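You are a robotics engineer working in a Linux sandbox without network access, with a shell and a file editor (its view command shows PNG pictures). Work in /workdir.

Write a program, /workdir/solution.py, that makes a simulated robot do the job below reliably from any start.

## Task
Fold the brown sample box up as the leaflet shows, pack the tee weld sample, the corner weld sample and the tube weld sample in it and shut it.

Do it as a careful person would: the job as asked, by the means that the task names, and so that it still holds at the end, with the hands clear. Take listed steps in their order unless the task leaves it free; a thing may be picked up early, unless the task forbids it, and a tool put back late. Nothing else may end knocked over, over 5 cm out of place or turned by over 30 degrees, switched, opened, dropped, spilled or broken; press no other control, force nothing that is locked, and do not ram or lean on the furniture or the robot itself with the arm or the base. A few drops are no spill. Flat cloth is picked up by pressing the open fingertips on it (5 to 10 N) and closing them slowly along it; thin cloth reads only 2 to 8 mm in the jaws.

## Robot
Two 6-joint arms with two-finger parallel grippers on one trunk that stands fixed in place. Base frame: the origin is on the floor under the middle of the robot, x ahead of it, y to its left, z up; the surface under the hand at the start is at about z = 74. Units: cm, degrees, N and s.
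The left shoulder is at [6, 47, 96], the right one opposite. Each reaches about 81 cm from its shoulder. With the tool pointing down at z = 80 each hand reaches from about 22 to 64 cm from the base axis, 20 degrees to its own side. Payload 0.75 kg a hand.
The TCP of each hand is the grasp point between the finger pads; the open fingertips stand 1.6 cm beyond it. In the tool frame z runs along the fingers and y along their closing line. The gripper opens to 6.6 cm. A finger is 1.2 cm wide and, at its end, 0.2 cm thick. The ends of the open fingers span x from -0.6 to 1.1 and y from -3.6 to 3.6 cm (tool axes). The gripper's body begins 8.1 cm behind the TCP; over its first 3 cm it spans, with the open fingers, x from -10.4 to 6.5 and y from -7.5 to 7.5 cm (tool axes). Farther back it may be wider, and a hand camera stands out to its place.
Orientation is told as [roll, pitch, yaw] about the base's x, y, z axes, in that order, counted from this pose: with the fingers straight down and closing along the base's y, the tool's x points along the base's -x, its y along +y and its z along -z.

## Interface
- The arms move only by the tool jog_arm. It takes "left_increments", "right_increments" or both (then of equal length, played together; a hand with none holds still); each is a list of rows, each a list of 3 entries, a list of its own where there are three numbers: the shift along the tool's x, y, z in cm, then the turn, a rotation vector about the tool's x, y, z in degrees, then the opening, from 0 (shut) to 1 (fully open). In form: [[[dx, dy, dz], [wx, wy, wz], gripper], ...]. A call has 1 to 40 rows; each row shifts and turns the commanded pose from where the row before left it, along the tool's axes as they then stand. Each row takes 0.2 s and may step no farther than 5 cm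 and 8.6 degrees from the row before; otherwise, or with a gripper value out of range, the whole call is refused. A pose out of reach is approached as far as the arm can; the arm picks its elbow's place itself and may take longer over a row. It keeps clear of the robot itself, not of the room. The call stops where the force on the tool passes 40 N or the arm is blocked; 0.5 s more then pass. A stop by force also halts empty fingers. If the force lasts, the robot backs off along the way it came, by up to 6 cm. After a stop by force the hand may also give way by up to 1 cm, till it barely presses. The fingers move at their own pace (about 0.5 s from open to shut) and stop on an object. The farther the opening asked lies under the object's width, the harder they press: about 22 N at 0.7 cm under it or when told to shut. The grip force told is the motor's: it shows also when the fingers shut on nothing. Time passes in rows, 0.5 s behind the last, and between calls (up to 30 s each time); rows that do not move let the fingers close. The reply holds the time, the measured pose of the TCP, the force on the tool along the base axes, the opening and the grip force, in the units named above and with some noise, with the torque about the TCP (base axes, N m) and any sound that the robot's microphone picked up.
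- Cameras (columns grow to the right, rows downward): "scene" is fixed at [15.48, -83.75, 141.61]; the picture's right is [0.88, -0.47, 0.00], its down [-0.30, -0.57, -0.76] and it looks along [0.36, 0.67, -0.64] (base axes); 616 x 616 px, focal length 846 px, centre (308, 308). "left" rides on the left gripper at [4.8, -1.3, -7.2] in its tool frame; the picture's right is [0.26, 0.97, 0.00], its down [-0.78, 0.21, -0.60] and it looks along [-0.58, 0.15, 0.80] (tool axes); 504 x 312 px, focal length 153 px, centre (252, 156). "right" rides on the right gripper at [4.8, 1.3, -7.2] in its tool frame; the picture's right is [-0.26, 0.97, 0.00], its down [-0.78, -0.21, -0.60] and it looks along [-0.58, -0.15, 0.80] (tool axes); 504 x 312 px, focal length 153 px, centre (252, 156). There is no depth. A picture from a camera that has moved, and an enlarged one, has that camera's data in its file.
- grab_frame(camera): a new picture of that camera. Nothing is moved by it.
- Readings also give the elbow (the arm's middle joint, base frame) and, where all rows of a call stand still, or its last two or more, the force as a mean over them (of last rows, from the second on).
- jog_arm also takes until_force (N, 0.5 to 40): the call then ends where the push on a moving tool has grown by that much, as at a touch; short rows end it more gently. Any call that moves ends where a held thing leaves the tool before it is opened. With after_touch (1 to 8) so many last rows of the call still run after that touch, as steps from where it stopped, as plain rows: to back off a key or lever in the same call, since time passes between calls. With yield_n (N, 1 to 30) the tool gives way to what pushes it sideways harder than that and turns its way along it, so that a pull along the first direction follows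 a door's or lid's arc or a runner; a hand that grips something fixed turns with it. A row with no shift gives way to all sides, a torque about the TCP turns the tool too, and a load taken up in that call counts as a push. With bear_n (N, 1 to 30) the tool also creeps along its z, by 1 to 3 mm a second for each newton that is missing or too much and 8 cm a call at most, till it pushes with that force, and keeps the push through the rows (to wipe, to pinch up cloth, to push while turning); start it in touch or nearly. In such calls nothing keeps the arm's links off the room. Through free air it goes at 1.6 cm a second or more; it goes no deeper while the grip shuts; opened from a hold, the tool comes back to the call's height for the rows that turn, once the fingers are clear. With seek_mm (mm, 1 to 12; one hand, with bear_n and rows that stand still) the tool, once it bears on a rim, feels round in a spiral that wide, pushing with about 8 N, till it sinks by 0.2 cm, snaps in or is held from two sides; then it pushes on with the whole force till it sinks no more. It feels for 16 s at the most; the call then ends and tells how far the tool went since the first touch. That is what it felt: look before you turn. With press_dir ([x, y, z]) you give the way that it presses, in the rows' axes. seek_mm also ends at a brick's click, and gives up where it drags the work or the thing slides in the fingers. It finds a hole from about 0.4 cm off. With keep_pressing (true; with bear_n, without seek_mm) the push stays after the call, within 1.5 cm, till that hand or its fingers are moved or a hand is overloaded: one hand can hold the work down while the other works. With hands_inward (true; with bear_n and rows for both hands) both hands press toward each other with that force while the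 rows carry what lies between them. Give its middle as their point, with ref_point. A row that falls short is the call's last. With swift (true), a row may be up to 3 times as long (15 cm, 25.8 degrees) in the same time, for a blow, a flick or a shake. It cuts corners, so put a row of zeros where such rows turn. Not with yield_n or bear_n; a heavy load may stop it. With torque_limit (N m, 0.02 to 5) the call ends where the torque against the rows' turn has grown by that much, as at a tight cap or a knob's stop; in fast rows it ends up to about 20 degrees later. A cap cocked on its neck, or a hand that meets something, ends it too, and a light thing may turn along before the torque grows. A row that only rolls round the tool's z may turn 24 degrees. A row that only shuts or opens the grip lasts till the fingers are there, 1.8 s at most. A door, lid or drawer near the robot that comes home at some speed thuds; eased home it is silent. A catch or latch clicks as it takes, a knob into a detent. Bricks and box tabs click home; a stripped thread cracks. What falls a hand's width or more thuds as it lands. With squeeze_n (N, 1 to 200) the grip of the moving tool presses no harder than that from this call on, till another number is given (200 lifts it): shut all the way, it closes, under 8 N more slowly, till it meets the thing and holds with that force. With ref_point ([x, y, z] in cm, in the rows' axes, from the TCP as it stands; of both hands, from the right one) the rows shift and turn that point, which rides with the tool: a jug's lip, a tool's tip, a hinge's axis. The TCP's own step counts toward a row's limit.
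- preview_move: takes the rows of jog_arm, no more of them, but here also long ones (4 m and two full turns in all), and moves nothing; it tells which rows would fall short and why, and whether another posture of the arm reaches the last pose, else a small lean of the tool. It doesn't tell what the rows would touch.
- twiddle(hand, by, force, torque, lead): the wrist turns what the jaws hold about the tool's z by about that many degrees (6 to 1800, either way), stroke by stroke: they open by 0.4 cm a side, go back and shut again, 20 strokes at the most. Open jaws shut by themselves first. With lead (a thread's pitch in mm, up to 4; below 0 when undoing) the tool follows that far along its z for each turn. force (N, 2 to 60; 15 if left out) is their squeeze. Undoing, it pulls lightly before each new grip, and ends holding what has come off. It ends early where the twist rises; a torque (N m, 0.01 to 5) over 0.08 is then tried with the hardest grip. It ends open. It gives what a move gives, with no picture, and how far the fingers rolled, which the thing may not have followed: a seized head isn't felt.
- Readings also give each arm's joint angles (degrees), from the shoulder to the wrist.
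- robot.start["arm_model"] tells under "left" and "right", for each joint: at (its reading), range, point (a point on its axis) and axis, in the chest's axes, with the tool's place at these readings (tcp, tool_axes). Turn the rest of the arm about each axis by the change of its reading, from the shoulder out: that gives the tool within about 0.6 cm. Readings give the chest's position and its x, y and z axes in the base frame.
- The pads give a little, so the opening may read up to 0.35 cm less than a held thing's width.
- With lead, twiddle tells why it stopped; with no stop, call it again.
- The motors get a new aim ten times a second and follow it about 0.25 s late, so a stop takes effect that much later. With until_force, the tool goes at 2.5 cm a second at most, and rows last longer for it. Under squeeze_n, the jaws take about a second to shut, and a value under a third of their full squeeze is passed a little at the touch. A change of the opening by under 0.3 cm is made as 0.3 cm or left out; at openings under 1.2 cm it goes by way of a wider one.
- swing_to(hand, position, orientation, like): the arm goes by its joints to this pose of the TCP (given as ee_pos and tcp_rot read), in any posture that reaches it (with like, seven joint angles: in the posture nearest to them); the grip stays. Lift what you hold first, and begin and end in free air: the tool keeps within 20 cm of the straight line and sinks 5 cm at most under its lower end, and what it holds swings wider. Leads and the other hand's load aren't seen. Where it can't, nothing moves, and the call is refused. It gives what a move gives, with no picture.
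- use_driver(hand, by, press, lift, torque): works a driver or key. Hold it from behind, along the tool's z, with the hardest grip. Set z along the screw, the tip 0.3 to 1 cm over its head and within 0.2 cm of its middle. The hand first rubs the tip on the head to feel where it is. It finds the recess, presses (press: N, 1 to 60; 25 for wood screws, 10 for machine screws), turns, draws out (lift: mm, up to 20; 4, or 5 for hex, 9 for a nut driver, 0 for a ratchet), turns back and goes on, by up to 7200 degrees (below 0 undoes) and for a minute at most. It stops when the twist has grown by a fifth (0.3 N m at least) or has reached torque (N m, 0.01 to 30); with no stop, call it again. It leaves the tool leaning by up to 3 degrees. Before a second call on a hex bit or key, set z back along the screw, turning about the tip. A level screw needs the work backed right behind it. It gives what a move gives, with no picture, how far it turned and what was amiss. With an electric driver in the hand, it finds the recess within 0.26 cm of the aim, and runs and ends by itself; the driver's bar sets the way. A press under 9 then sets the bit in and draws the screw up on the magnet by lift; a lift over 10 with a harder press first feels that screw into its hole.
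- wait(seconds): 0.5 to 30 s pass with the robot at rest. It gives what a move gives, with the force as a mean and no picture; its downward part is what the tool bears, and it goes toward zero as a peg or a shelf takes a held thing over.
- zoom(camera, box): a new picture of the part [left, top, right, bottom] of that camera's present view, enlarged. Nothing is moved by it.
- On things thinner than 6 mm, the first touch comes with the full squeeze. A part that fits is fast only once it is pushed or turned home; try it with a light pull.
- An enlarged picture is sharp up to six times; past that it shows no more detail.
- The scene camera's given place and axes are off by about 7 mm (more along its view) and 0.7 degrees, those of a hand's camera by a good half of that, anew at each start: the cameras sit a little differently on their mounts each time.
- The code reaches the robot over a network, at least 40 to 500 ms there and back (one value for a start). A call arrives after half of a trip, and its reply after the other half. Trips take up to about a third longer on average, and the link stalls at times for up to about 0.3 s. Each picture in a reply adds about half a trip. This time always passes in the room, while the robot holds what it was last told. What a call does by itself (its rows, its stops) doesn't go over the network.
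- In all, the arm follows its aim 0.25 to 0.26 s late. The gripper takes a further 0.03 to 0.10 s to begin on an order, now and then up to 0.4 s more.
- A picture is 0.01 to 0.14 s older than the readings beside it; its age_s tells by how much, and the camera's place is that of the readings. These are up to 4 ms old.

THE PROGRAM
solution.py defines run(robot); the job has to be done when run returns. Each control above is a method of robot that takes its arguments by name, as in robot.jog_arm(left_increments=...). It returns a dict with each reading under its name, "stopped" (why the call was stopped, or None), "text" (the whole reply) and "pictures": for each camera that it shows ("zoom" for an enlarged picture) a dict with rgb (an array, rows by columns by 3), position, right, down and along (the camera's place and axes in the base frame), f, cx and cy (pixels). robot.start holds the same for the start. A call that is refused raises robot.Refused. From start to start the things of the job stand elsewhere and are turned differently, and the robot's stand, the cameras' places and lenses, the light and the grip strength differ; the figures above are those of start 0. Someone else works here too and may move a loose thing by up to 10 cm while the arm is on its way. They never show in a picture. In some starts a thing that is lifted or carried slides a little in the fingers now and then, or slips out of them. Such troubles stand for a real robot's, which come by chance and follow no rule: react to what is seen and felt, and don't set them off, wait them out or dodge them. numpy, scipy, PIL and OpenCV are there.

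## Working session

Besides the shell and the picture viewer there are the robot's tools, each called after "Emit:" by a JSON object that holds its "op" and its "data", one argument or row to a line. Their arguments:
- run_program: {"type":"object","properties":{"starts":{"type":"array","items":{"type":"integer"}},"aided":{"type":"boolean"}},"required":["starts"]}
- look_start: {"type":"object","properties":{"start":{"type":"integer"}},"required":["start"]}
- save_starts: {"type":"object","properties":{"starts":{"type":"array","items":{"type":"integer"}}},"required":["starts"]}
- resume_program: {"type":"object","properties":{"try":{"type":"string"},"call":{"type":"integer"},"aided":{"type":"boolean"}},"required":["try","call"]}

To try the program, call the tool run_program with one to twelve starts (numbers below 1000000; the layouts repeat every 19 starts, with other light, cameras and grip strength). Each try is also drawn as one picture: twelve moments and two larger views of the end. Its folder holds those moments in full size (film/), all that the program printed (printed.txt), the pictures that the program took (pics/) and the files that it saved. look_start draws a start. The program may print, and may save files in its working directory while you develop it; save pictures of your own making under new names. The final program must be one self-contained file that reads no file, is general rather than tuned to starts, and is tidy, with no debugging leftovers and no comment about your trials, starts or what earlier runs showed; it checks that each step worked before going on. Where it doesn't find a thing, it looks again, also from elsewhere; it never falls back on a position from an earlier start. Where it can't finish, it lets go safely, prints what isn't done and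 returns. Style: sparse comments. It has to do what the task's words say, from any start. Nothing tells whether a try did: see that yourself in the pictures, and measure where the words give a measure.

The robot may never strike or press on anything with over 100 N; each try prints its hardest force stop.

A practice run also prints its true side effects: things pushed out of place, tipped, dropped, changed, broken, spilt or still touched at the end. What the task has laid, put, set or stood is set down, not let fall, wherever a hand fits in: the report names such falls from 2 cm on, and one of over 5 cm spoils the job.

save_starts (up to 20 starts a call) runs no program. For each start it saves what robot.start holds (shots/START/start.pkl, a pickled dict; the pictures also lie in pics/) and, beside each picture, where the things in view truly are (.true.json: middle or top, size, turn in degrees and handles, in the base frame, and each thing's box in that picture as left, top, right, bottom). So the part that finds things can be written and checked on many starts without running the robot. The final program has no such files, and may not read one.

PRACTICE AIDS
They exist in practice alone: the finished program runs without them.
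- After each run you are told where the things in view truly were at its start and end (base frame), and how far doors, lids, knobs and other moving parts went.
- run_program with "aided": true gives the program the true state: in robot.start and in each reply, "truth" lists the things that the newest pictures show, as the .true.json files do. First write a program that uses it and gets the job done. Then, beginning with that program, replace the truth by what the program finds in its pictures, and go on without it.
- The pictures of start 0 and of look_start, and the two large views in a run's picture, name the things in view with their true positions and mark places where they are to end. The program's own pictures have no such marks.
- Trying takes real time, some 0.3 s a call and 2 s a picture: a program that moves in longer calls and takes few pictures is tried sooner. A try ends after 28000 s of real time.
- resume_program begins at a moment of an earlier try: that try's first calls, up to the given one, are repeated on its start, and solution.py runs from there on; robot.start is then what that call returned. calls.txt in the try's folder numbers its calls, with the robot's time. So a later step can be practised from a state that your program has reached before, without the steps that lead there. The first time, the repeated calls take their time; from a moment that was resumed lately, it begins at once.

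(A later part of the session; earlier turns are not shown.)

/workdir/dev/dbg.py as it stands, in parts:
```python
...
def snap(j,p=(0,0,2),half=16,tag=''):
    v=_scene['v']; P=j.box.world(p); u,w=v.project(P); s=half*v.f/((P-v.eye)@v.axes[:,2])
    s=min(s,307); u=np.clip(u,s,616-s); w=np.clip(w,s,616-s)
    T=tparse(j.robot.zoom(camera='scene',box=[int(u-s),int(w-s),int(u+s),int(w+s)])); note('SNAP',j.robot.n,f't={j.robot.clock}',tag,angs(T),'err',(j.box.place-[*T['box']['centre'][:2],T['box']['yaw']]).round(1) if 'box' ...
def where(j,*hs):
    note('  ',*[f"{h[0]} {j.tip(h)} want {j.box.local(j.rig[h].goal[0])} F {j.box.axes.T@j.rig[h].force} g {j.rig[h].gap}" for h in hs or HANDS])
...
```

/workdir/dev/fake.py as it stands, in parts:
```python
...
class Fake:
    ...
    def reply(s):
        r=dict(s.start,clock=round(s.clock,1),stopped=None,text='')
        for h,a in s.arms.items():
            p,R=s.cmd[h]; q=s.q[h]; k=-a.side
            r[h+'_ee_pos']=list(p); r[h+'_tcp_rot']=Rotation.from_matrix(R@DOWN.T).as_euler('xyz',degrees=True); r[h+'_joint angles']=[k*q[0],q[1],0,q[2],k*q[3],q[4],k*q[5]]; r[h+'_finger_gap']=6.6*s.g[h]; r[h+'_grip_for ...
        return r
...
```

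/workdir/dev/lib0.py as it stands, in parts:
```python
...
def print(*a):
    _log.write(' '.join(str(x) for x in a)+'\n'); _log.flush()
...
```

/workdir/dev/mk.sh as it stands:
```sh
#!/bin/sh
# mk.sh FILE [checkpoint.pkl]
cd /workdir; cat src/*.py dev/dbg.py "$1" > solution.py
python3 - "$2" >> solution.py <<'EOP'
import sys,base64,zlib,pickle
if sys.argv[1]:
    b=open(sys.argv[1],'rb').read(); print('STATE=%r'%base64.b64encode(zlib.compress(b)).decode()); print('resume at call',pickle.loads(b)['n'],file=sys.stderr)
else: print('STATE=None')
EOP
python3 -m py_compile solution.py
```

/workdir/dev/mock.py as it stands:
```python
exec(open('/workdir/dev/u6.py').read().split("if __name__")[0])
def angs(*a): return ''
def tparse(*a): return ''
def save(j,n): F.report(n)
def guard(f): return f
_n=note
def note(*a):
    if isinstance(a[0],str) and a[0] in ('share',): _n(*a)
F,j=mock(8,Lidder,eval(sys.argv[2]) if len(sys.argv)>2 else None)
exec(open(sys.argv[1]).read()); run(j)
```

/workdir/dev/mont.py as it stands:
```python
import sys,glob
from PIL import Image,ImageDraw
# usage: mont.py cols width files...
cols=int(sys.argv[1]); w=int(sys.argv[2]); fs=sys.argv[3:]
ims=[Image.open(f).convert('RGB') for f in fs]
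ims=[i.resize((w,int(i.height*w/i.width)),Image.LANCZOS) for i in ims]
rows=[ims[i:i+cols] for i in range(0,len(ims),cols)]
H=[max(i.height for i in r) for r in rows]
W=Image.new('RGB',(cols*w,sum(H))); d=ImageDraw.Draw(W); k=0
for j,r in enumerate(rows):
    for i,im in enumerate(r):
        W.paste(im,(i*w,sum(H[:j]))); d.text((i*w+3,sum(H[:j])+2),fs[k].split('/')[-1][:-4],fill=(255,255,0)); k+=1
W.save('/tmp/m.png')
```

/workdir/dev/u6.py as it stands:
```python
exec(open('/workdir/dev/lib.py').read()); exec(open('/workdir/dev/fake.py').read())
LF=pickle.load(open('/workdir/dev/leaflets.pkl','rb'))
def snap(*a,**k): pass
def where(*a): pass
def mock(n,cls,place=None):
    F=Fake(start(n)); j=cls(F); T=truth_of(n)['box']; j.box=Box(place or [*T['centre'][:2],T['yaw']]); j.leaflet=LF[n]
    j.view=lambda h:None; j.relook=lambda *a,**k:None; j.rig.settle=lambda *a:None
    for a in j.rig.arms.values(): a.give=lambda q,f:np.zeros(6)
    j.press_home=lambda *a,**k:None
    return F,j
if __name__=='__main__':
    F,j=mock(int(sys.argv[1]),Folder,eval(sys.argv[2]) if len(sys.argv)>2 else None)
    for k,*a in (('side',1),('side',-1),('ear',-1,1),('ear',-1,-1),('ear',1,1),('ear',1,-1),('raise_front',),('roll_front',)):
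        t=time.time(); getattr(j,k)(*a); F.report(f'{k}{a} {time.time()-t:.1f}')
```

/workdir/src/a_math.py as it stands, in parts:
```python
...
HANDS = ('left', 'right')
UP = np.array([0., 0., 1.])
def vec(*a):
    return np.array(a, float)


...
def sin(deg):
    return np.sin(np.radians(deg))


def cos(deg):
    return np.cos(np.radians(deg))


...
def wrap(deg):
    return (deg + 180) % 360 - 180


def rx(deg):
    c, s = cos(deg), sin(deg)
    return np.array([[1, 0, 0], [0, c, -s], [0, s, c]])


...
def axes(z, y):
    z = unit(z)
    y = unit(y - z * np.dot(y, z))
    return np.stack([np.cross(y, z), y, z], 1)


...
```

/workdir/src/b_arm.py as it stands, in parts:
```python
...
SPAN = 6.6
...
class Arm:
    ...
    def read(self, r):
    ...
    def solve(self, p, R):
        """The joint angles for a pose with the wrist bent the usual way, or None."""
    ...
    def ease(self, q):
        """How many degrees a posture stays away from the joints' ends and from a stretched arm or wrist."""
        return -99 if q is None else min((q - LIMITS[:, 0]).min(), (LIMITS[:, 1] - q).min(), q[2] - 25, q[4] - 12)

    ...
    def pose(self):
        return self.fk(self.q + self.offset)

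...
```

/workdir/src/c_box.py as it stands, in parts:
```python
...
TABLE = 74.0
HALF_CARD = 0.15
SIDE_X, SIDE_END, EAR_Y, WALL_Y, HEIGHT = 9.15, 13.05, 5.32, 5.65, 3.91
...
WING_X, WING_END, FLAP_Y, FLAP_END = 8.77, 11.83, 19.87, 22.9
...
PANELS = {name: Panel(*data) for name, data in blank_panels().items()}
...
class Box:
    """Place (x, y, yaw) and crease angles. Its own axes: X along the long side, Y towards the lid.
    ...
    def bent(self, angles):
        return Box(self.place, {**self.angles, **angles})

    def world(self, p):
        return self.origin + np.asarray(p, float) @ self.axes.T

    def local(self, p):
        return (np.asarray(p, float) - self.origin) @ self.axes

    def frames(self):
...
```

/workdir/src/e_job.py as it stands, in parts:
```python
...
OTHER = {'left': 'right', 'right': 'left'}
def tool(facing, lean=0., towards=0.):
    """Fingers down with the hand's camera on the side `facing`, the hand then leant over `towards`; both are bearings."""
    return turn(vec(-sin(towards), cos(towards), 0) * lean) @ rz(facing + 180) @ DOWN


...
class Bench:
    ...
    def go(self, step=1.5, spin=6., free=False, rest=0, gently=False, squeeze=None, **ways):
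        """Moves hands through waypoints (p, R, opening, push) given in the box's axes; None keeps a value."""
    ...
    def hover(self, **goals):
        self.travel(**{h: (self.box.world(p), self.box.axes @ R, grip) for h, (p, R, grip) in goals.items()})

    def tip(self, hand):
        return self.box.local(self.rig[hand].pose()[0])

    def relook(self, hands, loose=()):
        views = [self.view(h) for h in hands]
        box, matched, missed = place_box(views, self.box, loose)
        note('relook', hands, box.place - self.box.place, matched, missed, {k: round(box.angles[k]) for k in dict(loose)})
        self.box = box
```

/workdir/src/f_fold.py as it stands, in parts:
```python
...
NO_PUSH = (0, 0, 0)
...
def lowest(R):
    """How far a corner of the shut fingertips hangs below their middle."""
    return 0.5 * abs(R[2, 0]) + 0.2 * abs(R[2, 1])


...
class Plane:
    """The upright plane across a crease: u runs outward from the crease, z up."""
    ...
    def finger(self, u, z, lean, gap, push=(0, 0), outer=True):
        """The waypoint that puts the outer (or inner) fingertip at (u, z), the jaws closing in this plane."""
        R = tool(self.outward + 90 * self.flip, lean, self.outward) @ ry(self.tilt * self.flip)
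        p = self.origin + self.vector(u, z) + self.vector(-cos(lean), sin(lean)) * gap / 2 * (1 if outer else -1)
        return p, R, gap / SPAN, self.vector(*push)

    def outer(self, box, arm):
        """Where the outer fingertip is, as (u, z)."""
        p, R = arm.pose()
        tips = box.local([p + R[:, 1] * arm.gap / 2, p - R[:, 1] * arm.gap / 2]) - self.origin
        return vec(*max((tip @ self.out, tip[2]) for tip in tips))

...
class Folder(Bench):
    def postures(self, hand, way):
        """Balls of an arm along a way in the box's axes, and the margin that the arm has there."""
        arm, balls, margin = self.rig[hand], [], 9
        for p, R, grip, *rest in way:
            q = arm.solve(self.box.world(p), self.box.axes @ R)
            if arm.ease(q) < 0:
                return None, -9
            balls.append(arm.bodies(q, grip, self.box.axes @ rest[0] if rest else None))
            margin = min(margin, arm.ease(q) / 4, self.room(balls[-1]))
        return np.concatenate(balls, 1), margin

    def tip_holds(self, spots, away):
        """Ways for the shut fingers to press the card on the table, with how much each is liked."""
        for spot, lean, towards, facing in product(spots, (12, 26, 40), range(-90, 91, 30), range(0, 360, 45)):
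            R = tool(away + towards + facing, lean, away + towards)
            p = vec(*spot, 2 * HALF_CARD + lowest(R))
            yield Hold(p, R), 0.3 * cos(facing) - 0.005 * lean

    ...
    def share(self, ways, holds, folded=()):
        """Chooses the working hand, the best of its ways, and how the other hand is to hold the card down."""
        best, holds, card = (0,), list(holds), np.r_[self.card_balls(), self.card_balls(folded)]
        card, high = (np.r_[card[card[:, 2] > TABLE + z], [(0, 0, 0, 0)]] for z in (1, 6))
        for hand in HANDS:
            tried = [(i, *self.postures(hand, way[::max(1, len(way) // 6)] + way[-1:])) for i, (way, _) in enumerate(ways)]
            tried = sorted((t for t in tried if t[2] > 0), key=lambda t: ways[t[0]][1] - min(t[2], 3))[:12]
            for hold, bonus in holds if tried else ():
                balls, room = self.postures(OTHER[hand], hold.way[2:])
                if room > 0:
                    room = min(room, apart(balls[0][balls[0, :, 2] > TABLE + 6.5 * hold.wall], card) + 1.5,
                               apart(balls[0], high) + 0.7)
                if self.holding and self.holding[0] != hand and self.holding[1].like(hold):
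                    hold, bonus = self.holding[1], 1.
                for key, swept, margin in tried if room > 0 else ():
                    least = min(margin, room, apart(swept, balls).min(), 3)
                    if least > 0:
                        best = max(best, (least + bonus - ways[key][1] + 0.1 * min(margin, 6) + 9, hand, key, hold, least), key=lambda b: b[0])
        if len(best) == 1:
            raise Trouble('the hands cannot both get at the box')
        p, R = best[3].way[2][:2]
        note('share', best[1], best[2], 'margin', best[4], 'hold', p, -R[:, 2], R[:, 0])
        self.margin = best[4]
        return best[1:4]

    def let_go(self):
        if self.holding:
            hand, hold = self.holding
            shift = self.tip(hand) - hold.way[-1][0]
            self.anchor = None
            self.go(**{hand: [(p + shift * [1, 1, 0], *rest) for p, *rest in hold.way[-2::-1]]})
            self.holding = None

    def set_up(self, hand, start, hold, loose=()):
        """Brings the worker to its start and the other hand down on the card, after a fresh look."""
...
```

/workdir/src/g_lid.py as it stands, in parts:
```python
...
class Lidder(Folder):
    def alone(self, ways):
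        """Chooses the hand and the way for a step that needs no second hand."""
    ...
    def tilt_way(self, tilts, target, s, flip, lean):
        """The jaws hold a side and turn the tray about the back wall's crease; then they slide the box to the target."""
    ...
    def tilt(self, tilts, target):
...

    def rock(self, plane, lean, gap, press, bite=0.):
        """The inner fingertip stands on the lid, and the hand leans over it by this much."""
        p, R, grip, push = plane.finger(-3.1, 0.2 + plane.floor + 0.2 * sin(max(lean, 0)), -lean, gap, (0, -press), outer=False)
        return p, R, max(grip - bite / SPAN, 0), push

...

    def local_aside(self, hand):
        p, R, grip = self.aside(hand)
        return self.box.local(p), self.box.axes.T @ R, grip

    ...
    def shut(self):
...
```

```bash
cd /workdir
python3 - <<'EOF'
s=open('/workdir/src/g_lid.py').read()
a=s.index("    def rock("); b=s.index("    def local_aside(")
new='''    def bend_way(self, name, skew, flip, first, peak):
        """The jaws take a wing or the flap from its edge and turn it about its crease."""
        L, t = Box((0, 0, 0), self.box.angles).frames()['lid']
        crease = L @ (vec(0, FLAP_Y, HALF_CARD) if name == 'flap' else vec(name[1] * WING_X, 15.7, HALF_CARD)) + t - UP * TABLE
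        out, inner = L @ PANELS[name].away, L[:, 2]
        along = L[:, 0] if name == 'flap' else L[:, 1]

        def point(a, back, low, grip):
            radial, normal = out * cos(a) + inner * sin(a), inner * cos(a) - out * sin(a)
            R = axes(-radial * cos(skew) - along * sin(skew), normal * flip)
            return crease + 1.2 * radial - low * inner - back * R[:, 2], R, grip, NO_PUSH

        rest = 0.6 * (peak - 15)
        return ([point(first, 5, 1, 1), point(first, 0, 1, 1), point(first, 0, 1, 0.2), point(first, 0, 0.5, 0)]
                + [point(a, 0, 0.5, 0) for a in (*np.linspace(first, peak, 5)[1:], (peak + rest) / 2, rest)]
                + [point(rest, 0, 0.5, 0.6), point(rest, 5, 0.5, 0.6)])

    def bend(self, name):
        skews, peaks = ((0, 20, -20, 40, -40), (85, 70)) if name == 'flap' else ((20, 30, 42, 55), (105, 85, 70))
        kinds = list(product(skews, (1, -1), (35, 45), peaks))
        ways = [(self.bend_way(name, *k), (peaks[0] - k[3]) / 60 + (k[2] - 35) / 30 + abs(k[0]) / 100) for k in kinds]
        hand, i, hold = self.share(ways, self.tip_holds([(0, 0.5), (4, 0.5), (-4, 0.5)], -90))
        note(kinds[i])
        self.set_up(hand, ways[i][0][0][:3], hold, {'back': 8, 'lid': 3})
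        way = self.bend_way(name, *kinds[i])
        self.go(**{hand: way[:2]}, free=True)
        snap(self, (0, 12, 5), 13, 'at'); where(self)
        self.go(**{hand: way[2:4]}, rest=2)
        snap(self, (0, 12, 5), 13, 'shut'); where(self)
        self.go(**{hand: way[4:8]})
        snap(self, (0, 12, 5), 13, 'peak'); where(self)
        self.go(**{hand: way[8:]})
        self.box = self.box.bent({name: 0.6 * (kinds[i][3] - 25)})
        self.relook(HANDS, {name: 15, 'back': 8, 'lid': 3})
        snap(self, (0, 12, 5), 13, 'rest')

    def rock(self, plane, lean, gap, press, bite=0.):
        """The inner fingertip stands on the lid, and the hand leans over it by this much."""
        p, R, grip, push = plane.finger(-3.3, 0.1 + plane.floor + 0.2 * sin(lean), -lean, gap, (0, -press), outer=False)
        return p, R, max(grip - bite / SPAN, 0), push

    def crease_way(self, plane, press):
        way = [self.rock(plane, 5, SPAN, press)]
        for a, lean in ((45, 9), (70, 20), (90, 27), (105, 30), (120, 30), (140, 30), (160, 28), (170, 20)):
            gap = (3.3 + 3.05 * cos(a)) * cos(lean) + 3.05 * sin(a) * sin(lean) if a <= 90 + lean else 3.3 * sin(a) / sin(a - lean)
            way.append(self.rock(plane, lean, gap, press, 0.3))
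        return way

    def crease(self, name, press=14):
        origin, outward = ((0, FLAP_Y), 90) if name == 'flap' else ((name[1] * WING_X, 15.7), 90 - 90 * name[1])
        planes = [Plane(origin, outward, flip, tilt) for flip in (1, -1) for tilt in (0, 10, -10, 20, -20, 30, -30)]
        hand, i = self.alone([(self.crease_way(p, press)[::2], abs(p.tilt) / 25) for p in planes])
        plane, arm = planes[i], self.rig[hand]
        way = self.crease_way(plane, press)
        pivot, raised = vec(0, WALL_Y, 0), self.box.angles['back']
        down = [(pivot + rx(a) @ (way[0][0] - pivot), *way[0][1:3]) for a in np.linspace(raised + 25, 5, 5)]
        self.let_go()
        self.hover(**{hand: down[0], OTHER[hand]: self.local_aside(OTHER[hand])})
        state = lambda tag: note('   ', tag, 'outer', plane.outer(self.box, arm), 'mid', self.tip(hand), 'gap', arm.gap, self.rig.reply[hand + '_grip_force'],
                                 'lean', np.degrees(np.arcsin(arm.pose()[1][2, 1])))
        self.relook([hand], {'base': 5} if raised < 5 else {'back': 5})
        self.go(**{hand: down[1:]}, step=1)
        self.go(**{hand: [way[0][:3], way[0]]}, step=0.5)
        self.box = self.box.bent({'back': 0, 'base': self.box.angles['base'] + raised})
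        state('down'); snap(self, (*plane.origin[:2], 2), 10, 'down')
        self.go(**{hand: way[1:5]}, step=0.4, spin=3)
        state('up'); snap(self, (*plane.origin[:2], 2), 10, 'up')
        self.go(**{hand: way[5:]}, step=0.3, spin=3, rest=10)
        state('flat'); snap(self, (*plane.origin[:2], 2), 10, 'peak')
        self.go(**{hand: [self.rock(plane, 22, 2, 4), self.rock(plane, 22, 5.5, 0), (self.rock(plane, 22, 5.5, 0)[0] + UP * 6,)]})
        self.box = self.box.bent({name: 95})
        self.relook([hand], {name: 12, 'base': 5})
        snap(self, (*plane.origin[:2], 2), 10, 'rest')

'''
s=s[:a]+new+s[b:]
open('/workdir/src/g_lid.py','w').write(s)
EOF
cat > dev/f3.py <<'EOF'
@guard
def run(j):
    j.box=j.box.bent({k: 90 for k in ('front', 'top', 'inner', ('side', 1), ('side', -1), ('front ear', 1), ('front ear', -1),('back ear',1),('back ear',-1))})
    j.tilt([94,0], vec(34,-8,-30)); save(j,'reared')
    for n in (('wing',1),('wing',-1),'flap'): j.bend(n); save(j,'b'+str(n[1]))
    for n in (('wing',1),('wing',-1),'flap'): j.crease(n); save(j,'c'+str(n[1]))
    j.tilt([0], vec(34,0,-33)); save(j,'down')
    j.shut()
EOF
time python3 dev/mock.py dev/f3.py "(36,-2,-33)"
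```

```text
Traceback (most recent call last):
  File "/workdir/dev/mock.py", line 10, in <module>
    exec(open(sys.argv[1]).read()); run(j)
                                    ~~~^^^
  File "<string>", line 4, in run
  File "/workdir/src/g_lid.py", line 32, in tilt
    hand, i = self.alone([(self.tilt_way(tilts, target, *k), abs(k[2] - 35) / 20) for k in kinds])
              ~~~~~~~~~~^^^^^^^^^^^^^^^^^^^^^^^^^^^^^^^^^^^^^^^^^^^^^^^^^^^^^^^^^^^^^^^^^^^^^^^^^^
  File "/workdir/src/g_lid.py", line 15, in alone
    raise Trouble('neither hand can get at the box')
Trouble: neither hand can get at the box

real	0m0.888s
user	0m0.818s
sys	0m0.092s
```

```bash
cd /workdir && cat > dev/w4.py <<'EOF'
exec(open('/workdir/dev/u6.py').read().split("if __name__")[0])
F,j=mock(int(sys.argv[1]),Lidder,(36,-12,-20))
A={k: 90 for k in ('front', 'top', 'inner', ('side', 1), ('side', -1), ('front ear', 1), ('front ear', -1),('back ear',1),('back ear',-1))}
def note(*a): pass
def one(ways): return max(j.postures(h,w)[1] for h in HANDS for w in ways)
def bend(name):
    skews, peaks = ((0, 20, -20, 40, -40), (70,)) if name == 'flap' else ((20, 30, 42, 55), (85,))
    kinds = list(product(skews, (1, -1), (35, 45), peaks))
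    try: j.share([(j.bend_way(name, *k),0) for k in kinds], j.tip_holds([(0, 0.5), (4, 0.5), (-4, 0.5)], -90)); return j.margin
    except Trouble: return -1
def crease(name):
    origin, outward = ((0, FLAP_Y), 90) if name == 'flap' else ((name[1] * WING_X, 15.7), 90 - 90 * name[1])
    return one([j.crease_way(Plane(origin, outward, flip, tilt),14)[::2] for flip in (1, -1) for tilt in (0, 10, -10, 20, -20)])
def tilt():
    return one([j.tilt_way([0,94],j.box.place,*k)[:5] for k in product((1, -1), (1, -1), (40, 35, 30, 20))])
N=(('wing',1),('wing',-1),'flap')
f=lambda v:'.' if v<0 else str(int(min(v,9)))
for yaw in eval(sys.argv[2]):
  print('yaw',yaw)
  for x in (30,34,38):
    row=[]
    for y in (-14,-8,-2,4):
        j.box=Box((x,y,yaw),{**A,'back':44}); row.append('(%2.0f,%3.0f)'%(x,y)+f(tilt())+' '+''.join(f(bend(n)) for n in N)+' '+''.join(f(crease(n)) for n in N))
    print(*row,sep='   ',flush=True)
EOF
time (python3 dev/w4.py 8 "(-15,-33)" > /tmp/a.txt & python3 dev/w4.py 8 "(-50,-70)" > /tmp/b.txt; wait); cat /tmp/a.txt /tmp/b.txt
```

```text
yaw -15
(30,-14). .13 422   (30, -8). .13 324   (30, -2). .13 425   (30,  4). 313 425
(34,-14). .23 331   (34, -8). .13 244   (34, -2). .13 355   (34,  4). .13 454
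(38,-14). .33 120   (38, -8). .33 133   (38, -2)0 .13 244   (38,  4)2 .13 451
yaw -33
(30,-14). 123 542   (30, -8). 013 224   (30, -2). .13 245   (30,  4). .13 454
(34,-14). .33 431   (34, -8). .13 114   (34, -2). .13 134   (34,  4). .13 342
(38,-14). .33 220   (38, -8). .23 ..3   (38, -2)1 .23 .14   (38,  4)2 .22 120
yaw -50
(30,-14). 133 441   (30, -8). 333 224   (30, -2). 233 .15   (30,  4). .33 234
(34,-14). 233 34.   (34, -8)0 233 103   (34, -2)0 033 ..5   (34,  4). .33 122
(38,-14). 133 22.   (38, -8)0 .33 ..2   (38, -2)2 .33 ..4   (38,  4)1 .23 .10
yaw -70
(30,-14). 233 432   (30, -8). 332 211   (30, -2)0 333 ..4   (30,  4)0 333 124
(34,-14). 232 331   (34, -8). 332 10.   (34, -2). 333 ..2   (34,  4). 333 .13
(38,-14). 22. 22.   (38, -8). 232 ...   (38, -2). 332 ..0   (38,  4). 123 ..2
real	0m46.561s
user	1m31.092s
sys	0m0.150s
```

```bash
cd /workdir && python3 - <<'EOF'
s=open('/workdir/src/g_lid.py').read()
s=s.replace("kinds = list(product(skews, (1, -1), (35, 45), peaks))","kinds = list(product(skews, (1, -1), (35, 45, 55), peaks))")
s=s.replace("    def local_aside(",'''    def lower_way(self, x, facing, lean, towards):
        pivot, R = vec(0, WALL_Y, 0), tool(facing, lean, towards)
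        way = [pivot + rx(-a) @ (vec(x, 1.5, 0.4 + lowest(R)) - pivot) for a in np.linspace(self.box.angles['base'] + 15, 0, 4)]
        return [(p, R, 0, NO_PUSH) for p in (way[0] + vec(0, 2, 6), *way, way[-1] + UP * 7)]

    def lower(self):
        """Tips the tray back onto its base."""
        kinds = list(product((0, -4, 4), range(0, 360, 45), (10, 20), (45, 90, 135)))
        hand, i = self.alone([(self.lower_way(*k)[1::2], abs(k[2] - 10) / 30 + abs(k[0]) / 20 + abs(sin(k[1])) * 0.3) for k in kinds])
        way = self.lower_way(*kinds[i])
        self.hover(**{hand: way[0][:3], OTHER[hand]: self.local_aside(OTHER[hand])})
        self.go(**{hand: way[1:]}, step=1)
        self.box = self.box.bent({'base': 0, 'back': self.box.angles['base']})
        self.relook(HANDS, {'back': 8, 'lid': 3})
        snap(self, (0, 8, 5), 15, 'lowered')

    def carry_way(self, target, x, flip, lean):
        p, R = vec(x, -5.3, 1.6), tool(90 * flip - 90, lean, 0)
        change = np.r_[target[:2] - self.box.place[:2], wrap(target[2] - self.box.place[2])]
        boxes = [Box(self.box.place + change * t) for t in np.linspace(0, 1, 6)]
        return [(self.box.local(box.world(p)), self.box.axes.T @ box.axes @ R, 0, NO_PUSH) for box in boxes]

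    def carry(self, target):
        """Slides the box to a place by its front wall."""
        kinds = list(product((0, -4, 4), (1, -1), (0, 15, -15, 30, -30)))
        hand, i = self.alone([(self.carry_way(target, *k), abs(k[0]) / 10 + abs(k[2]) / 40) for k in kinds])
        p, R = self.carry_way(target, *kinds[i])[0][:2]
        self.let_go()
        self.hover(**{hand: (p + UP * 6, R, 0.5), OTHER[hand]: self.local_aside(OTHER[hand])})
        self.relook([hand])
        self.go(**{hand: [(p, R, 0.5), (None, None, 0)]}, rest=3, step=1)
        self.go(**{hand: self.carry_way(target, *kinds[i])}, step=1, spin=4, rest=2)
        self.box = Box(target, self.box.angles)
        self.go(**{hand: [(None, None, 0.5), (), (), (p + UP * 7,)]})
        self.relook(HANDS)
        snap(self, tag='carried')

    def local_aside(''')
open('/workdir/src/g_lid.py','w').write(s)
EOF
cat > dev/f3.py <<'EOF'
@guard
def run(j):
    j.box=j.box.bent({k: 90 for k in ('front', 'top', 'inner', ('side', 1), ('side', -1), ('front ear', 1), ('front ear', -1),('back ear',1),('back ear',-1))})
    j.tilt([94,0], j.box.place); save(j,'reared')
    j.carry(vec(33,-13,-42)); save(j,'B')
    for n in (('wing',1),('wing',-1),'flap'): j.bend(n); save(j,'b'+str(n[1]))
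    for n in (('wing',1),('wing',-1),'flap'): j.crease(n); save(j,'c'+str(n[1]))
    j.lower(); save(j,'down')
    j.carry(vec(34,0,-33)); save(j,'C')
    j.shut()
EOF
time python3 dev/mock.py dev/f3.py "(36,-2,-33)"
```

```text
share left 9 1.2550685098537882
reared         t=35 apart/easeL/easeR/lowL/lowR [14.5 11.  41.7  1.8 27.8]
share right 5 3.0
B              t=47 apart/easeL/easeR/lowL/lowR [14.9 27.7 26.6 16.8  8.8]
share right 3 margin 2.10459940846249 hold [-4.    0.5   0.52] [-0.44 -0.    0.9 ] [-0.9   0.   -0.44]
b1             t=64 apart/easeL/easeR/lowL/lowR [ 1.7 14.1 15.1  5.4  9.4]
share left 12 margin 3 hold [4.  0.5 0.4] [-0.18 -0.1   0.98] [-0.95  0.27 -0.15]Traceback (most recent call last):
  File "/workdir/dev/mock.py", line 10, in <module>
    exec(open(sys.argv[1]).read()); run(j)
                                    ~~~^^^
  File "<string>", line 6, in run
  File "/workdir/src/g_lid.py", line 80, in bend
    self.go(**{hand: way[4:8]})
    ~~~~~~~^^^^^^^^^^^^^^^^^^^^
  File "/workdir/src/e_job.py", line 167, in go
    self.rig.move(ways, step, spin, free, rest, gently=gently, **({'squeeze_n': squeeze} if squeeze else {}))
    ~~~~~~~~~~~~~^^^^^^^^^^^^^^^^^^^^^^^^^^^^^^^^^^^^^^^^^^^^^^^^^^^^^^^^^^^^^^^^^^^^^^^^^^^^^^^^^^^^^^^^^^^^
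  File "/workdir/src/b_arm.py", line 186, in move
    return self.play({h: path + path[-1:] * rest for h, path in paths.items()}, free, **options)
           ~~~~~~~~~^^^^^^^^^^^^^^^^^^^^^^^^^^^^^^^^^^^^^^^^^^^^^^^^^^^^^^^^^^^^^^^^^^^^^^^^^^^^
  File "/workdir/src/b_arm.py", line 190, in play
    orders = {h: self[h].orders(path, gently) for h, path in paths.items()}
                 ~~~~~~~~~~~~~~^^^^^^^^^^^^^^
  File "/workdir/src/b_arm.py", line 121, in orders
    raise Trouble('the %s hand cannot reach %s' % (self.name, np.round(p)))
Trouble: the left hand cannot reach [35.  2. 82.]

real	0m4.114s
user	0m3.940s
sys	0m0.144s
```

```bash
cd /workdir && python3 - <<'EOF'
s=open('/workdir/src/f_fold.py').read()
s=s.replace("""        arm, balls, margin = self.rig[hand], [], 9
        for p, R, grip, *rest in way:
            q = arm.solve(self.box.world(p), self.box.axes @ R)
            if arm.ease(q) < 0:
                return None, -9
""","""        arm, balls, margin, q = self.rig[hand], [], 9, None
        for p, R, grip, *rest in way:
            before, q = q, arm.solve(self.box.world(p), self.box.axes @ R)
            if arm.ease(q) < 0 or before is not None and np.abs(q - before).max() > 120:
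                return None, -9
""")
s=s.replace("self.postures(hand, way[::max(1, len(way) // 6)] + way[-1:])","self.postures(hand, way)")
open('/workdir/src/f_fold.py','w').write(s)
EOF
time python3 dev/mock.py dev/f3.py "(36,-2,-33)"
```

```text
share left 9 1.2550685098537882
reared         t=35 apart/easeL/easeR/lowL/lowR [14.5 11.  41.7  1.8 27.8]
share right 5 3.0
B              t=47 apart/easeL/easeR/lowL/lowR [14.9 27.7 26.6 16.8  8.8]
share right 3 margin 2.10459940846249 hold [-4.    0.5   0.52] [-0.44 -0.    0.9 ] [-0.9   0.   -0.44]
b1             t=64 apart/easeL/easeR/lowL/lowR [ 1.7 14.1 15.1  5.4  9.4]
share left 66 margin 3 hold [0.  0.5 0.4] [-0.1  -0.18  0.98] [-0.49 -0.85 -0.21]
b-1            t=83 apart/easeL/easeR/lowL/lowR [ 4.6 13.1 18.9  4.9  6.7]
share left 31 margin 3 hold [4.  0.5 0.4] [ 0.1  -0.18  0.98] [-0.27 -0.95 -0.15]
bl             t=100 apart/easeL/easeR/lowL/lowR [ 3.2 15.9 19.3 15.6  6.7]
share right 10 2.2
c1             t=120 apart/easeL/easeR/lowL/lowR [ 9.4 33.2 13.4 22.   5. ]
share right 4 2.2
c-1            t=136 apart/easeL/easeR/lowL/lowR [18.  52.  14.1 27.5  5.1]
share left 6 1.8
cl             t=153 apart/easeL/easeR/lowL/lowR [14.9 12.8 28.9  4.3 15.7]
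share right 26 3.0
down           t=161 apart/easeL/easeR/lowL/lowR [20.  30.1 24.3 14.4  6.8]
share right 5 3.0
C              t=171 apart/easeL/easeR/lowL/lowR [21.  52.  25.1 27.4  8.5]
share left 5 margin 1.9259035993157552 hold [ 0.  -6.4  1. ] [-0.22 -0.6   0.77] [-0.63 -0.51 -0.58]
real	0m8.538s
user	0m8.540s
sys	0m0.132s
```

```bash
cd /workdir && dev/mk.sh dev/f3.py runs/062_start8/ck_carried.pkl
```

```text
resume at call 231
```

Emit:
{"op": "resume_program", "data": {
  "try": "062_start8",
  "call": 231,
  "aided": true
}}

```text
start 8: the program ran to its end; ended at 636 s after 154 calls; force stops 0; side effects: lab box lid is still touched; picture: runs/068_start8/film.png
truly, at the start (base frame, cm): brown sample box middle [36.2, -3.8, 74.1], turned -35.0 degrees; tee weld sample middle [39.6, 24.8, 75.0], turned -35.0 degrees; brown sample box inside top [36.3, -3.6, 74.3], turned -35.0 degrees; corner weld sample middle [23.7, 20.0, 75.0], turned 99.0 degrees; tube weld sample middle [62.7, -18.0, 75.0], turned 59.0 degrees; brown sample box right front ear middle [40.7, -16.5, 74.1], turned to -0.0 degrees (shut 90.0, open 0.0); brown sample box right side middle [45.2, -10.2, 74.1], turned to 0.0 degrees (shut 90.0, open 0.0); brown sample box wall top middle [30.4, -11.8, 74.1], turned to -0.0 degrees (shut 90.0, open 0.0); brown sample box front wall middle [31.7, -10.0, 74.1], turned to -0.0 degrees (shut 90.0, open 0.0); brown sample box inner wall middle [29.1, -13.7, 74.1], turned to -0.0 degrees (shut 90.0, open 0.0); brown sample box right back ear middle [49.6, -4.0, 74.1], turned to 0.0 degrees (shut 90.0, open 0.0); brown sample box left lid wing middle [36.6, 14.3, 74.1], turned to 0.0 degrees (shut 90.0, open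 0.0); brown sample box left back ear middle [31.5, 8.8, 74.1], turned to 0.0 degrees (shut 90.0, open 0.0); brown sample box back wall middle [40.6, 2.5, 74.1], turned to -0.0 degrees (shut 90.0, open 0.0); brown sample box left front ear middle [22.6, -3.7, 74.1], turned to -0.0 degrees (shut 90.0, open 0.0); brown sample box left side middle [27.1, 2.7, 74.1], turned to 0.0 degrees (shut 90.0, open 0.0)
truly, at the end (base frame, cm): brown sample box middle [31.1, -2.3, 82.2], turned -54.0 degrees; tee weld sample middle [39.6, 24.8, 75.0], turned -35.0 degrees; brown sample box inside top [31.1, -2.3, 82.4], turned -54.0 degrees; corner weld sample middle [23.7, 20.0, 75.0], turned 99.0 degrees; tube weld sample middle [62.7, -18.0, 75.0], turned 59.0 degrees; brown sample box lid middle [31.0, -4.3, 95.3], turned to 8.5 degrees (shut 90.0, open 0.0); brown sample box back wall middle [33.1, -1.8, 89.0], turned to 47.8 degrees (shut 90.0, open 0.0); brown sample box wall top middle [26.1, -5.5, 79.2], turned to 79.9 degrees (shut 90.0, open 0.0); brown sample box inner wall middle [27.5, -4.4, 78.7], turned to 98.9 degrees (shut 90.0, open 0.0); brown sample box front wall middle [27.3, -4.5, 78.0], turned to 89.3 degrees (shut 90.0, open 0.0); brown sample box right side middle [35.1, -10.7, 82.0], turned to 91.3 degrees (shut 90.0, open 0.0); brown sample box right back ear middle [36.1, -7.9, 86.8], turned to 93.2 degrees (shut 90.0, open 0.0); brown sample box right lid wing middle [35.0, -12.1, 93.8], turned to 86.1 degrees (shut 90.0, open 0.0); brown sample box left back ear middle [27.9, 3.1, 88.4], turned to 94.1 degrees (shut 90.0, open 0.0); brown sample box lid flap middle [28.1, -7.0, 99.4], turned to 72.7 degrees (shut 90.0, open 0.0); sample box leaflet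 middle [68.1, 24.0, 87.3], turned -33.0 degrees
truly, parts that move: brown sample box right front ear turns from 90 (shut) to 0 (open) degrees: -0 at the start, -0 to 90 on the way, 89.5 at the end; brown sample box right side turns from 90 (shut) to 0 (open) degrees: 0 at the start, 0 to 91.5 on the way, 91.3 at the end; brown sample box wall top turns from 90 (shut) to 0 (open) degrees: -0 at the start, -0 to 80.5 on the way, 79.9 at the end; brown sample box front wall turns from 90 (shut) to 0 (open) degrees: -0 at the start, -0 to 90.6 on the way, 89.3 at the end; brown sample box inner wall turns from 90 (shut) to 0 (open) degrees: -0 at the start, -0 to 100.6 on the way, 98.9 at the end; brown sample box right back ear turns from 90 (shut) to 0 (open) degrees: 0 at the start, 0 to 111.5 on the way, 93.2 at the end; brown sample box left lid wing turns from 90 (shut) to 0 (open) degrees: 0 at the start, 0 to 172 on the way, 96.8 at the end; brown sample box left back ear turns from 90 (shut) to 0 (open) degrees: 0 at the start, 0 to 111.6 on the way, 94.1 at the end
```

```bash
cd /workdir && cat $(ls -dt runs/* | head -1)/log.txt | sed -E 's/(ls|rs|lfe|rfe|lbe|rbe|fw|wt|iw)=[0-9]+ //g' | cut -c1-190
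```

```text
share left 9 1.38
relook ['left'] [-0.12 -0.03 -0.76] 138 31 {}
SNAP 239 t=395.3 peak bw=84 lid=10 fl=1 box=[40.5, 3.1]-32 TILT 95 err [-4.5 -5.3 -1.7]
   l [-8.64  7.34  2.92] want [-9.15  7.28  2.79] F [-5.69 -0.67  4.6 ] g 0.19
relook ('left', 'right') [ 0.46 -0.58 -0.28] 395 18 {'back': 44, 'lid': 0}
SNAP 245 t=405.8 rest bw=42 fl=1 box=[36.7, -2.2]-33 err [-0.1 -0.6 -0.2]
CHECKPOINT reared call 245 t 405.8
share right 5 3.0
relook ['right'] [-0.38  0.12  0.04] 70 0 {}
relook ('left', 'right') [ 0.82  0.49 -1.31] 184 104 {}
SNAP 253 t=419.3 carried bw=42 box=[33.5, -12.8]-42 err [ 0.3  0.3 -1.3]
CHECKPOINT B call 253 t 419.3
share right 3 margin 2.1 hold [-4.    0.5   0.52] [-0.44 -0.    0.9 ] [-0.9   0.   -0.44]
(20, 1, 45, 105)
relook ('left', 'right') [-0.64 -0.6   1.18] 76 40 {'back': 43, 'lid': -1}
SNAP 260 t=429.7 at bw=42 fl=1 box=[33.4, -12.6]-42 err [-0.4 -0.4 -0.1]
   l [-3.9   0.75  0.6 ] want [-3.85  0.53  0.52] F [14.35 -6.03 17.8 ] g 0.0 r [ 9.29 13.31  6.97] want [ 9.66 13.19  6.79] F [2.35 3.07 3.9 ] g 6.59
SNAP 262 t=431.4 shut bw=40 rw=44 fl=1 box=[33.3, -12.6]-42 err [-0.3 -0.4 -0.1]
   l [-3.9   0.75  0.6 ] want [-3.75  0.53  0.52] F [12.83 -3.9  20.  ] g 0.0 r [ 9.5  13.13  7.19] want [ 9.72 12.86  7.17] F [ 7.32 20.24 -6.1 ] g 0.19
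SNAP 264 t=434.6 peak bw=45 lid=-5 rw=104 fl=1 box=[33.3, -12.5]-42 err [-0.4 -0.4 -0.1]
   l [-3.9   0.75  0.6 ] want [-3.69  0.53  0.52] F [ 8.64 -2.84 21.  ] g 0.0 r [ 8.62 12.69  7.62] want [ 8.51 12.65  7.4 ] F [  0.22 -12.61   1.2 ] g 0.19
relook ('left', 'right') [-0.18 -0.4  -1.91] 85 55 {('wing', 1): 59, 'back': 43, 'lid': -1}
SNAP 268 t=438.6 rest bw=43 lid=-2 rw=54 box=[33.2, -12.5]-42 err [-0.5 -0.8 -2. ]
CHECKPOINT b1 call 268 t 438.6
share left 63 margin 3 hold [0.  0.5 0.4] [-0.18 -0.1   0.98] [-0.85 -0.49 -0.21]
(55, -1, 35, 105)
relook ('left', 'right') [-0.16  0.58  1.38] 109 8 {'back': 44, 'lid': -2}
SNAP 276 t=453.0 at bw=43 lid=-2 fl=1 box=[33.2, -12.4]-42 err [-1.  -0.5 -0.7]
   l [-9.67 13.51  6.83] want [-9.74 13.29  6.68] F [-7.77  0.32  3.7 ] g 6.59 r [0.17 0.65 0.27] want [0.11 0.88 0.4 ] F [ 2.29  2.38 16.7 ] g 0.0
SNAP 278 t=454.6 shut bw=42 lid=-2 lw=35 fl=1 box=[33.1, -12.3]-41 err [-1.  -0.6 -1.7]
   l [-9.39 13.23  7.03] want [-9.67 12.99  7.06] F [ 4.71 -0.83 -8.3 ] g 0.19 r [0.17 0.65 0.26] want [0.2  0.92 0.4 ] F [ 1.29  3.91 17.2 ] g 0.0
SNAP 280 t=457.9 peak bw=43 lid=-2 lw=104 fl=1 box=[33.1, -12.4]-41 err [-1.  -0.5 -1.7]
   l [-8.63 13.17  7.31] want [-8.46 12.68  7.41] F [-22.43   3.68   2.7 ] g 0.19 r [0.17 0.65 0.25] want [0.19 0.95 0.4 ] F [ 1.68  3.05 18.4 ] g 0.0
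relook ('left', 'right') [0.29 0.23 1.13] 77 0 {('wing', -1): 53, 'back': 41, 'lid': 0}
SNAP 284 t=461.9 rest bw=43 lid=-2 lw=53 fl=1 box=[33.0, -12.4]-41 err [-0.6 -0.3 -0.5]
CHECKPOINT b-1 call 284 t 461.9
share left 31 margin 3 hold [4.  0.5 0.4] [-0.18 -0.1   0.98] [-0.95  0.27 -0.15]
(-20, -1, 35, 70)
relook ('left', 'right') [ 0.2  -0.21  0.25] 83 9 {'back': 42, 'lid': -2}
SNAP 292 t=474.6 at bw=43 lid=-2 lw=53 rw=53 fl=1 box=[33.0, -12.5]-41 err [-0.6 -0.4 -0.3]
   l [-0.04 17.41  9.75] want [ 0.01 17.42  9.8 ] F [-14.87   1.18   0.8 ] g 6.59 r [4.11 0.54 0.22] want [4.17 0.61 0.4 ] F [ 0.26  8.34 14.4 ] g 0.0
SNAP 294 t=476.2 shut bw=40 lid=2 lw=53 rw=53 fl=32 box=[32.9, -12.5]-41 err [-0.5 -0.4 -0.3]
   l [ 0.06 16.87 10.45] want [ 0.   17.11 10.18] F [-0.41 -0.89 -5.9 ] g 0.19 r [4.11 0.54 0.23] want [4.18 0.64 0.4 ] F [ 0.76  7.32 16.1 ] g 0.0
SNAP 296 t=478.6 peak bw=38 lid=3 lw=53 rw=53 fl=69 box=[32.9, -12.5]-41 err [-0.5 -0.5 -0.3]
   l [ 0.12 16.37 10.32] want [-0.01 16.38 10.15] F [-15.04   5.16   2.5 ] g 0.19 r [4.11 0.54 0.23] want [4.17 0.66 0.4 ] F [ 0.57  7.69 16.6 ] g 0.0
relook ('left', 'right') [ 0.05 -0.14  0.11] 66 2 {'flap': 33, 'back': 36, 'lid': 1}
SNAP 300 t=482.3 rest bw=38 lid=1 lw=53 fl=33 box=[32.9, -12.5]-41 err [-0.5 -0.6 -0.2]
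CHECKPOINT bl call 300 t 482.3
share right 10 2.2
relook ['right'] [ 0.17  0.14 -1.16] 33 7 {'back': 37}
    down outer [3.37 0.75] mid [ 8.88 15.63  0.52] gap 6.53 0.0 lean -3.93
SNAP 306 t=493.5 down bw=38 lw=53 rw=53 fl=33 box=[33.7, -11.6]-41 TILT 38 err [-1.2 -1.4 -1.3]
    up outer [0.09 1.74] mid [ 7.38 15.34  1.04] gap 3.29 0.0 lean -25.14
SNAP 308 t=496.4 up bw=38 lw=53 rw=100 fl=33 box=[33.6, -11.8]-41 TILT 38 err [-1.1 -1.2 -1.3]
    flat outer [-1.6   1.01] mid [ 6.64 15.38  0.84] gap 1.11 20.0 lean -17.55
SNAP 310 t=501.0 peak bw=38 lw=53 rw=153 fl=33 box=[33.6, -11.8]-41 TILT 38 err [-1.1 -1.2 -1.3]
relook ['right'] [-0.37  0.57 -0.52] 20 19 {('wing', 1): 88, 'base': 36}
SNAP 313 t=503.8 rest bw=38 lw=53 rw=86 fl=33 box=[33.6, -11.3]-41 TILT 38 err [-1.4 -1.1 -1.9]
CHECKPOINT c1 call 313 t 503.8
share right 4 2.2
relook ['right'] [-0.28 -0.67 -0.04] 31 31 {'base': 36}
    down outer [2.97 0.79] mid [-8.48 15.62  0.56] gap 6.53 0.2 lean 4.15
SNAP 318 t=509.8 down bw=38 lw=53 rw=86 fl=33 box=[33.6, -11.3]-41 TILT 38 err [-1.7 -1.8 -1.9]
    up outer [-0.32  1.77] mid [-6.98 15.3   1.07] gap 3.27 0.1 lean 25.33
SNAP 320 t=512.6 up bw=38 lw=112 rw=86 fl=33 box=[33.5, -11.5]-41 TILT 39 err [-1.6 -1.6 -1.9]
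    flat outer [-2.3   0.68] mid [-6.08 15.39  0.56] gap 0.81 1.6 lean 17.12
SNAP 322 t=517.2 peak bw=38 lw=172 rw=86 fl=33 box=[33.5, -11.5]-41 TILT 39 err [-1.6 -1.6 -1.9]
relook ['right'] [ 0.97 -0.23  1.01] 56 10 {('wing', -1): 98, 'base': 36}
SNAP 325 t=520.1 rest bw=39 lw=97 rw=86 fl=33 box=[34.1, -11.6]-42 TILT 39 err [-1.3 -1.7  0.1]
CHECKPOINT c-1 call 325 t 520.1
share left 13 1.8
relook ['left'] [-0.04  0.08  0.03] 87 0 {'base': 37}
    down outer [3.33 1.01] mid [-0.12 19.91  0.8 ] gap 6.59 0.0 lean -3.67
SNAP 330 t=528.4 down bw=39 lw=97 rw=86 fl=33 box=[34.2, -11.8]-42 TILT 39 err [-1.4 -1.4  0.2]
    up outer [0.85 2.15] mid [-0.13 19.22  1.43] gap 3.35 0.0 lean -25.4
SNAP 332 t=531.4 up bw=39 lw=97 rw=86 fl=85 box=[34.1, -11.8]-42 TILT 39 err [-1.3 -1.4  0.2]
    flat outer [-1.    1.18] mid [-0.25 18.33  1.01] gap 1.13 3.9 lean -17.52
SNAP 334 t=536.0 peak bw=39 lw=97 rw=86 fl=131 box=[33.8, -12.1]-41 TILT 39 err [-1.  -1.1 -0.8]
relook ['left'] [-0.21 -1.59  0.45] 91 1 {'flap': 73, 'base': 37}
SNAP 337 t=538.9 rest bw=40 lw=97 rw=86 fl=72 box=[33.8, -13.3]-41 TILT 39 err [-1.2 -1.5 -0.4]
CHECKPOINT cl call 337 t 538.9
share right 26 3.0
relook ('left', 'right') [ 0.04  0.2  -1.39] 225 40 {'back': 36, 'lid': 4}
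SNAP 342 t=547.3 lowered bw=40 rw=86 box=[32.9, -14.3]-41 err [-0.3 -0.3 -1.8]
CHECKPOINT down call 342 t 547.3
share right 5 3.0
relook ['right'] [-0.03  0.1   0.44] 1 64 {}
relook ('left', 'right') [ 0.47 -0.4   0.13] 175 1 {}
SNAP 350 t=559.6 carried bw=40 lw=97 box=[34.8, 0.1]-32 err [-0.3 -0.5 -0.9]
CHECKPOINT C call 350 t 559.6
share left 5 margin 1.93 hold [ 0.  -6.4  1. ] [-0.22 -0.6   0.77] [-0.97  0.08 -0.22]
relook ('left', 'right') [-0.01  0.13  0.06] 129 46 {'back': 37, 'lid': 2}
SNAP 357 t=576.5 0 bw=57 lid=2 lw=97 rw=86 fl=72 box=[34.6, -0.3]-32 TILT 12 err [-0.1  0.3 -0.8]
   l [0.3  7.95 7.13] want [0.03 8.74 6.84] F [-0.15  1.33 -5.1 ] g 0.0
SNAP 359 t=579.2 1 bw=84 lid=2 lw=97 rw=86 fl=72 box=[34.6, -0.3]-32 TILT 14 err [-0.1  0.3 -0.8]
   l [0.32 4.4  7.41] want [0.01 4.97 7.17] F [-13.13   4.5    2.6 ] g 0.0
SNAP 361 t=581.0 2 bw=91 lid=3 lw=97 rw=86 fl=72 box=[34.6, -0.3]-33 TILT 12 err [-0.1  0.3  0.2]
   l [0.55 3.99 6.89] want [0.01 3.83 6.7 ] F [-9.62  7.72  4.7 ] g 0.0
SNAP 363 t=582.6 3 bw=91 lid=3 lw=97 rw=86 fl=72 box=[34.7, -0.4]-34 TILT 8 err [-0.2  0.4  1.2]
   l [0.74 4.35 6.16] want [0.02 2.86 6.17] F [-14.   11.2   4.9] g 0.0
SNAP 365 t=584.4 4 bw=92 lid=7 lw=97 rw=86 fl=72 box=[34.8, -0.6]-35 TILT 5 err [-0.3  0.5  2.2]
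   l [1.14 4.52 5.56] want [-0.04  1.52  5.74] F [-14.98  14.02   4.2 ] g 0.0
SNAP 368 t=587.9 5 bw=91 lid=12 lw=97 rw=86 fl=73 box=[31.6, -4.8]-34 err [2.9 4.7 1.2]
   l [ 0.4  -0.13  5.14] want [-0.   -0.74  5.26] F [-11.43   7.39   2.4 ] g 0.0
SNAP 370 t=590.1 6 bw=92 lid=19 lw=97 rw=86 fl=73 box=[31.8, -5.3]-37 err [2.7 5.2 4.2]
   l [ 1.41 -0.83  4.63] want [-0.   -3.35  4.36] F [-18.09  15.7    6.8 ] g 0.0
SNAP 372 t=592.3 6 bw=92 lid=20 lw=97 rw=86 fl=73 box=[31.8, -5.3]-37 err [2.7 5.2 4.2]
   l [ 1.41 -0.84  4.64] want [-0.   -3.35  4.36] F [13.7  -0.21  4.5 ] g 0.0
SNAP 374 t=594.6 12 bw=92 lid=20 lw=97 rw=86 fl=73 box=[31.7, -5.3]-37 err [2.8 5.2 4.2]
   l [ 1.44 -0.87  4.61] want [-0.   -3.35  4.36] F [-7.53  8.35 19.5 ] g 0.0
SNAP 376 t=597.0 20 bw=92 lid=21 lw=97 rw=86 fl=74 box=[31.7, -5.3]-37 err [2.8 5.2 4.2]
   l [ 1.38 -0.92  4.61] want [-0.   -3.35  4.36] F [-7.65  9.47 24.5 ] g 0.0
SNAP 378 t=599.4 28 bw=92 lid=22 lw=97 rw=86 fl=79 box=[31.6, -5.3]-37 err [2.9 5.2 4.2]
   l [ 1.36 -0.97  4.55] want [-0.   -3.35  4.36] F [-1.47  5.24 31.8 ] g 0.0
SNAP 380 t=603.8 after bw=48 lid=9 lw=97 rw=86 fl=73 box=[31.1, -2.2]-51 TILT 62 err [ 3.4  2.1 18.2]
SNAP 382 t=614.6 after bw=48 lid=9 lw=97 rw=86 fl=73 box=[31.1, -2.1]-53 TILT 63 err [ 3.4  2.  20.2]
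SNAP 384 t=625.5 after bw=48 lid=9 lw=97 rw=86 fl=73 box=[31.1, -2.2]-54 TILT 63 err [ 3.4  2.1 21.2]
```

```bash
cd /workdir && d=$(ls -dt runs/* | head -1); python3 dev/mont.py 5 310 $(ls $d/pics/*zoom.png | tail -24 | head -20)
```

```text
(no output)
```

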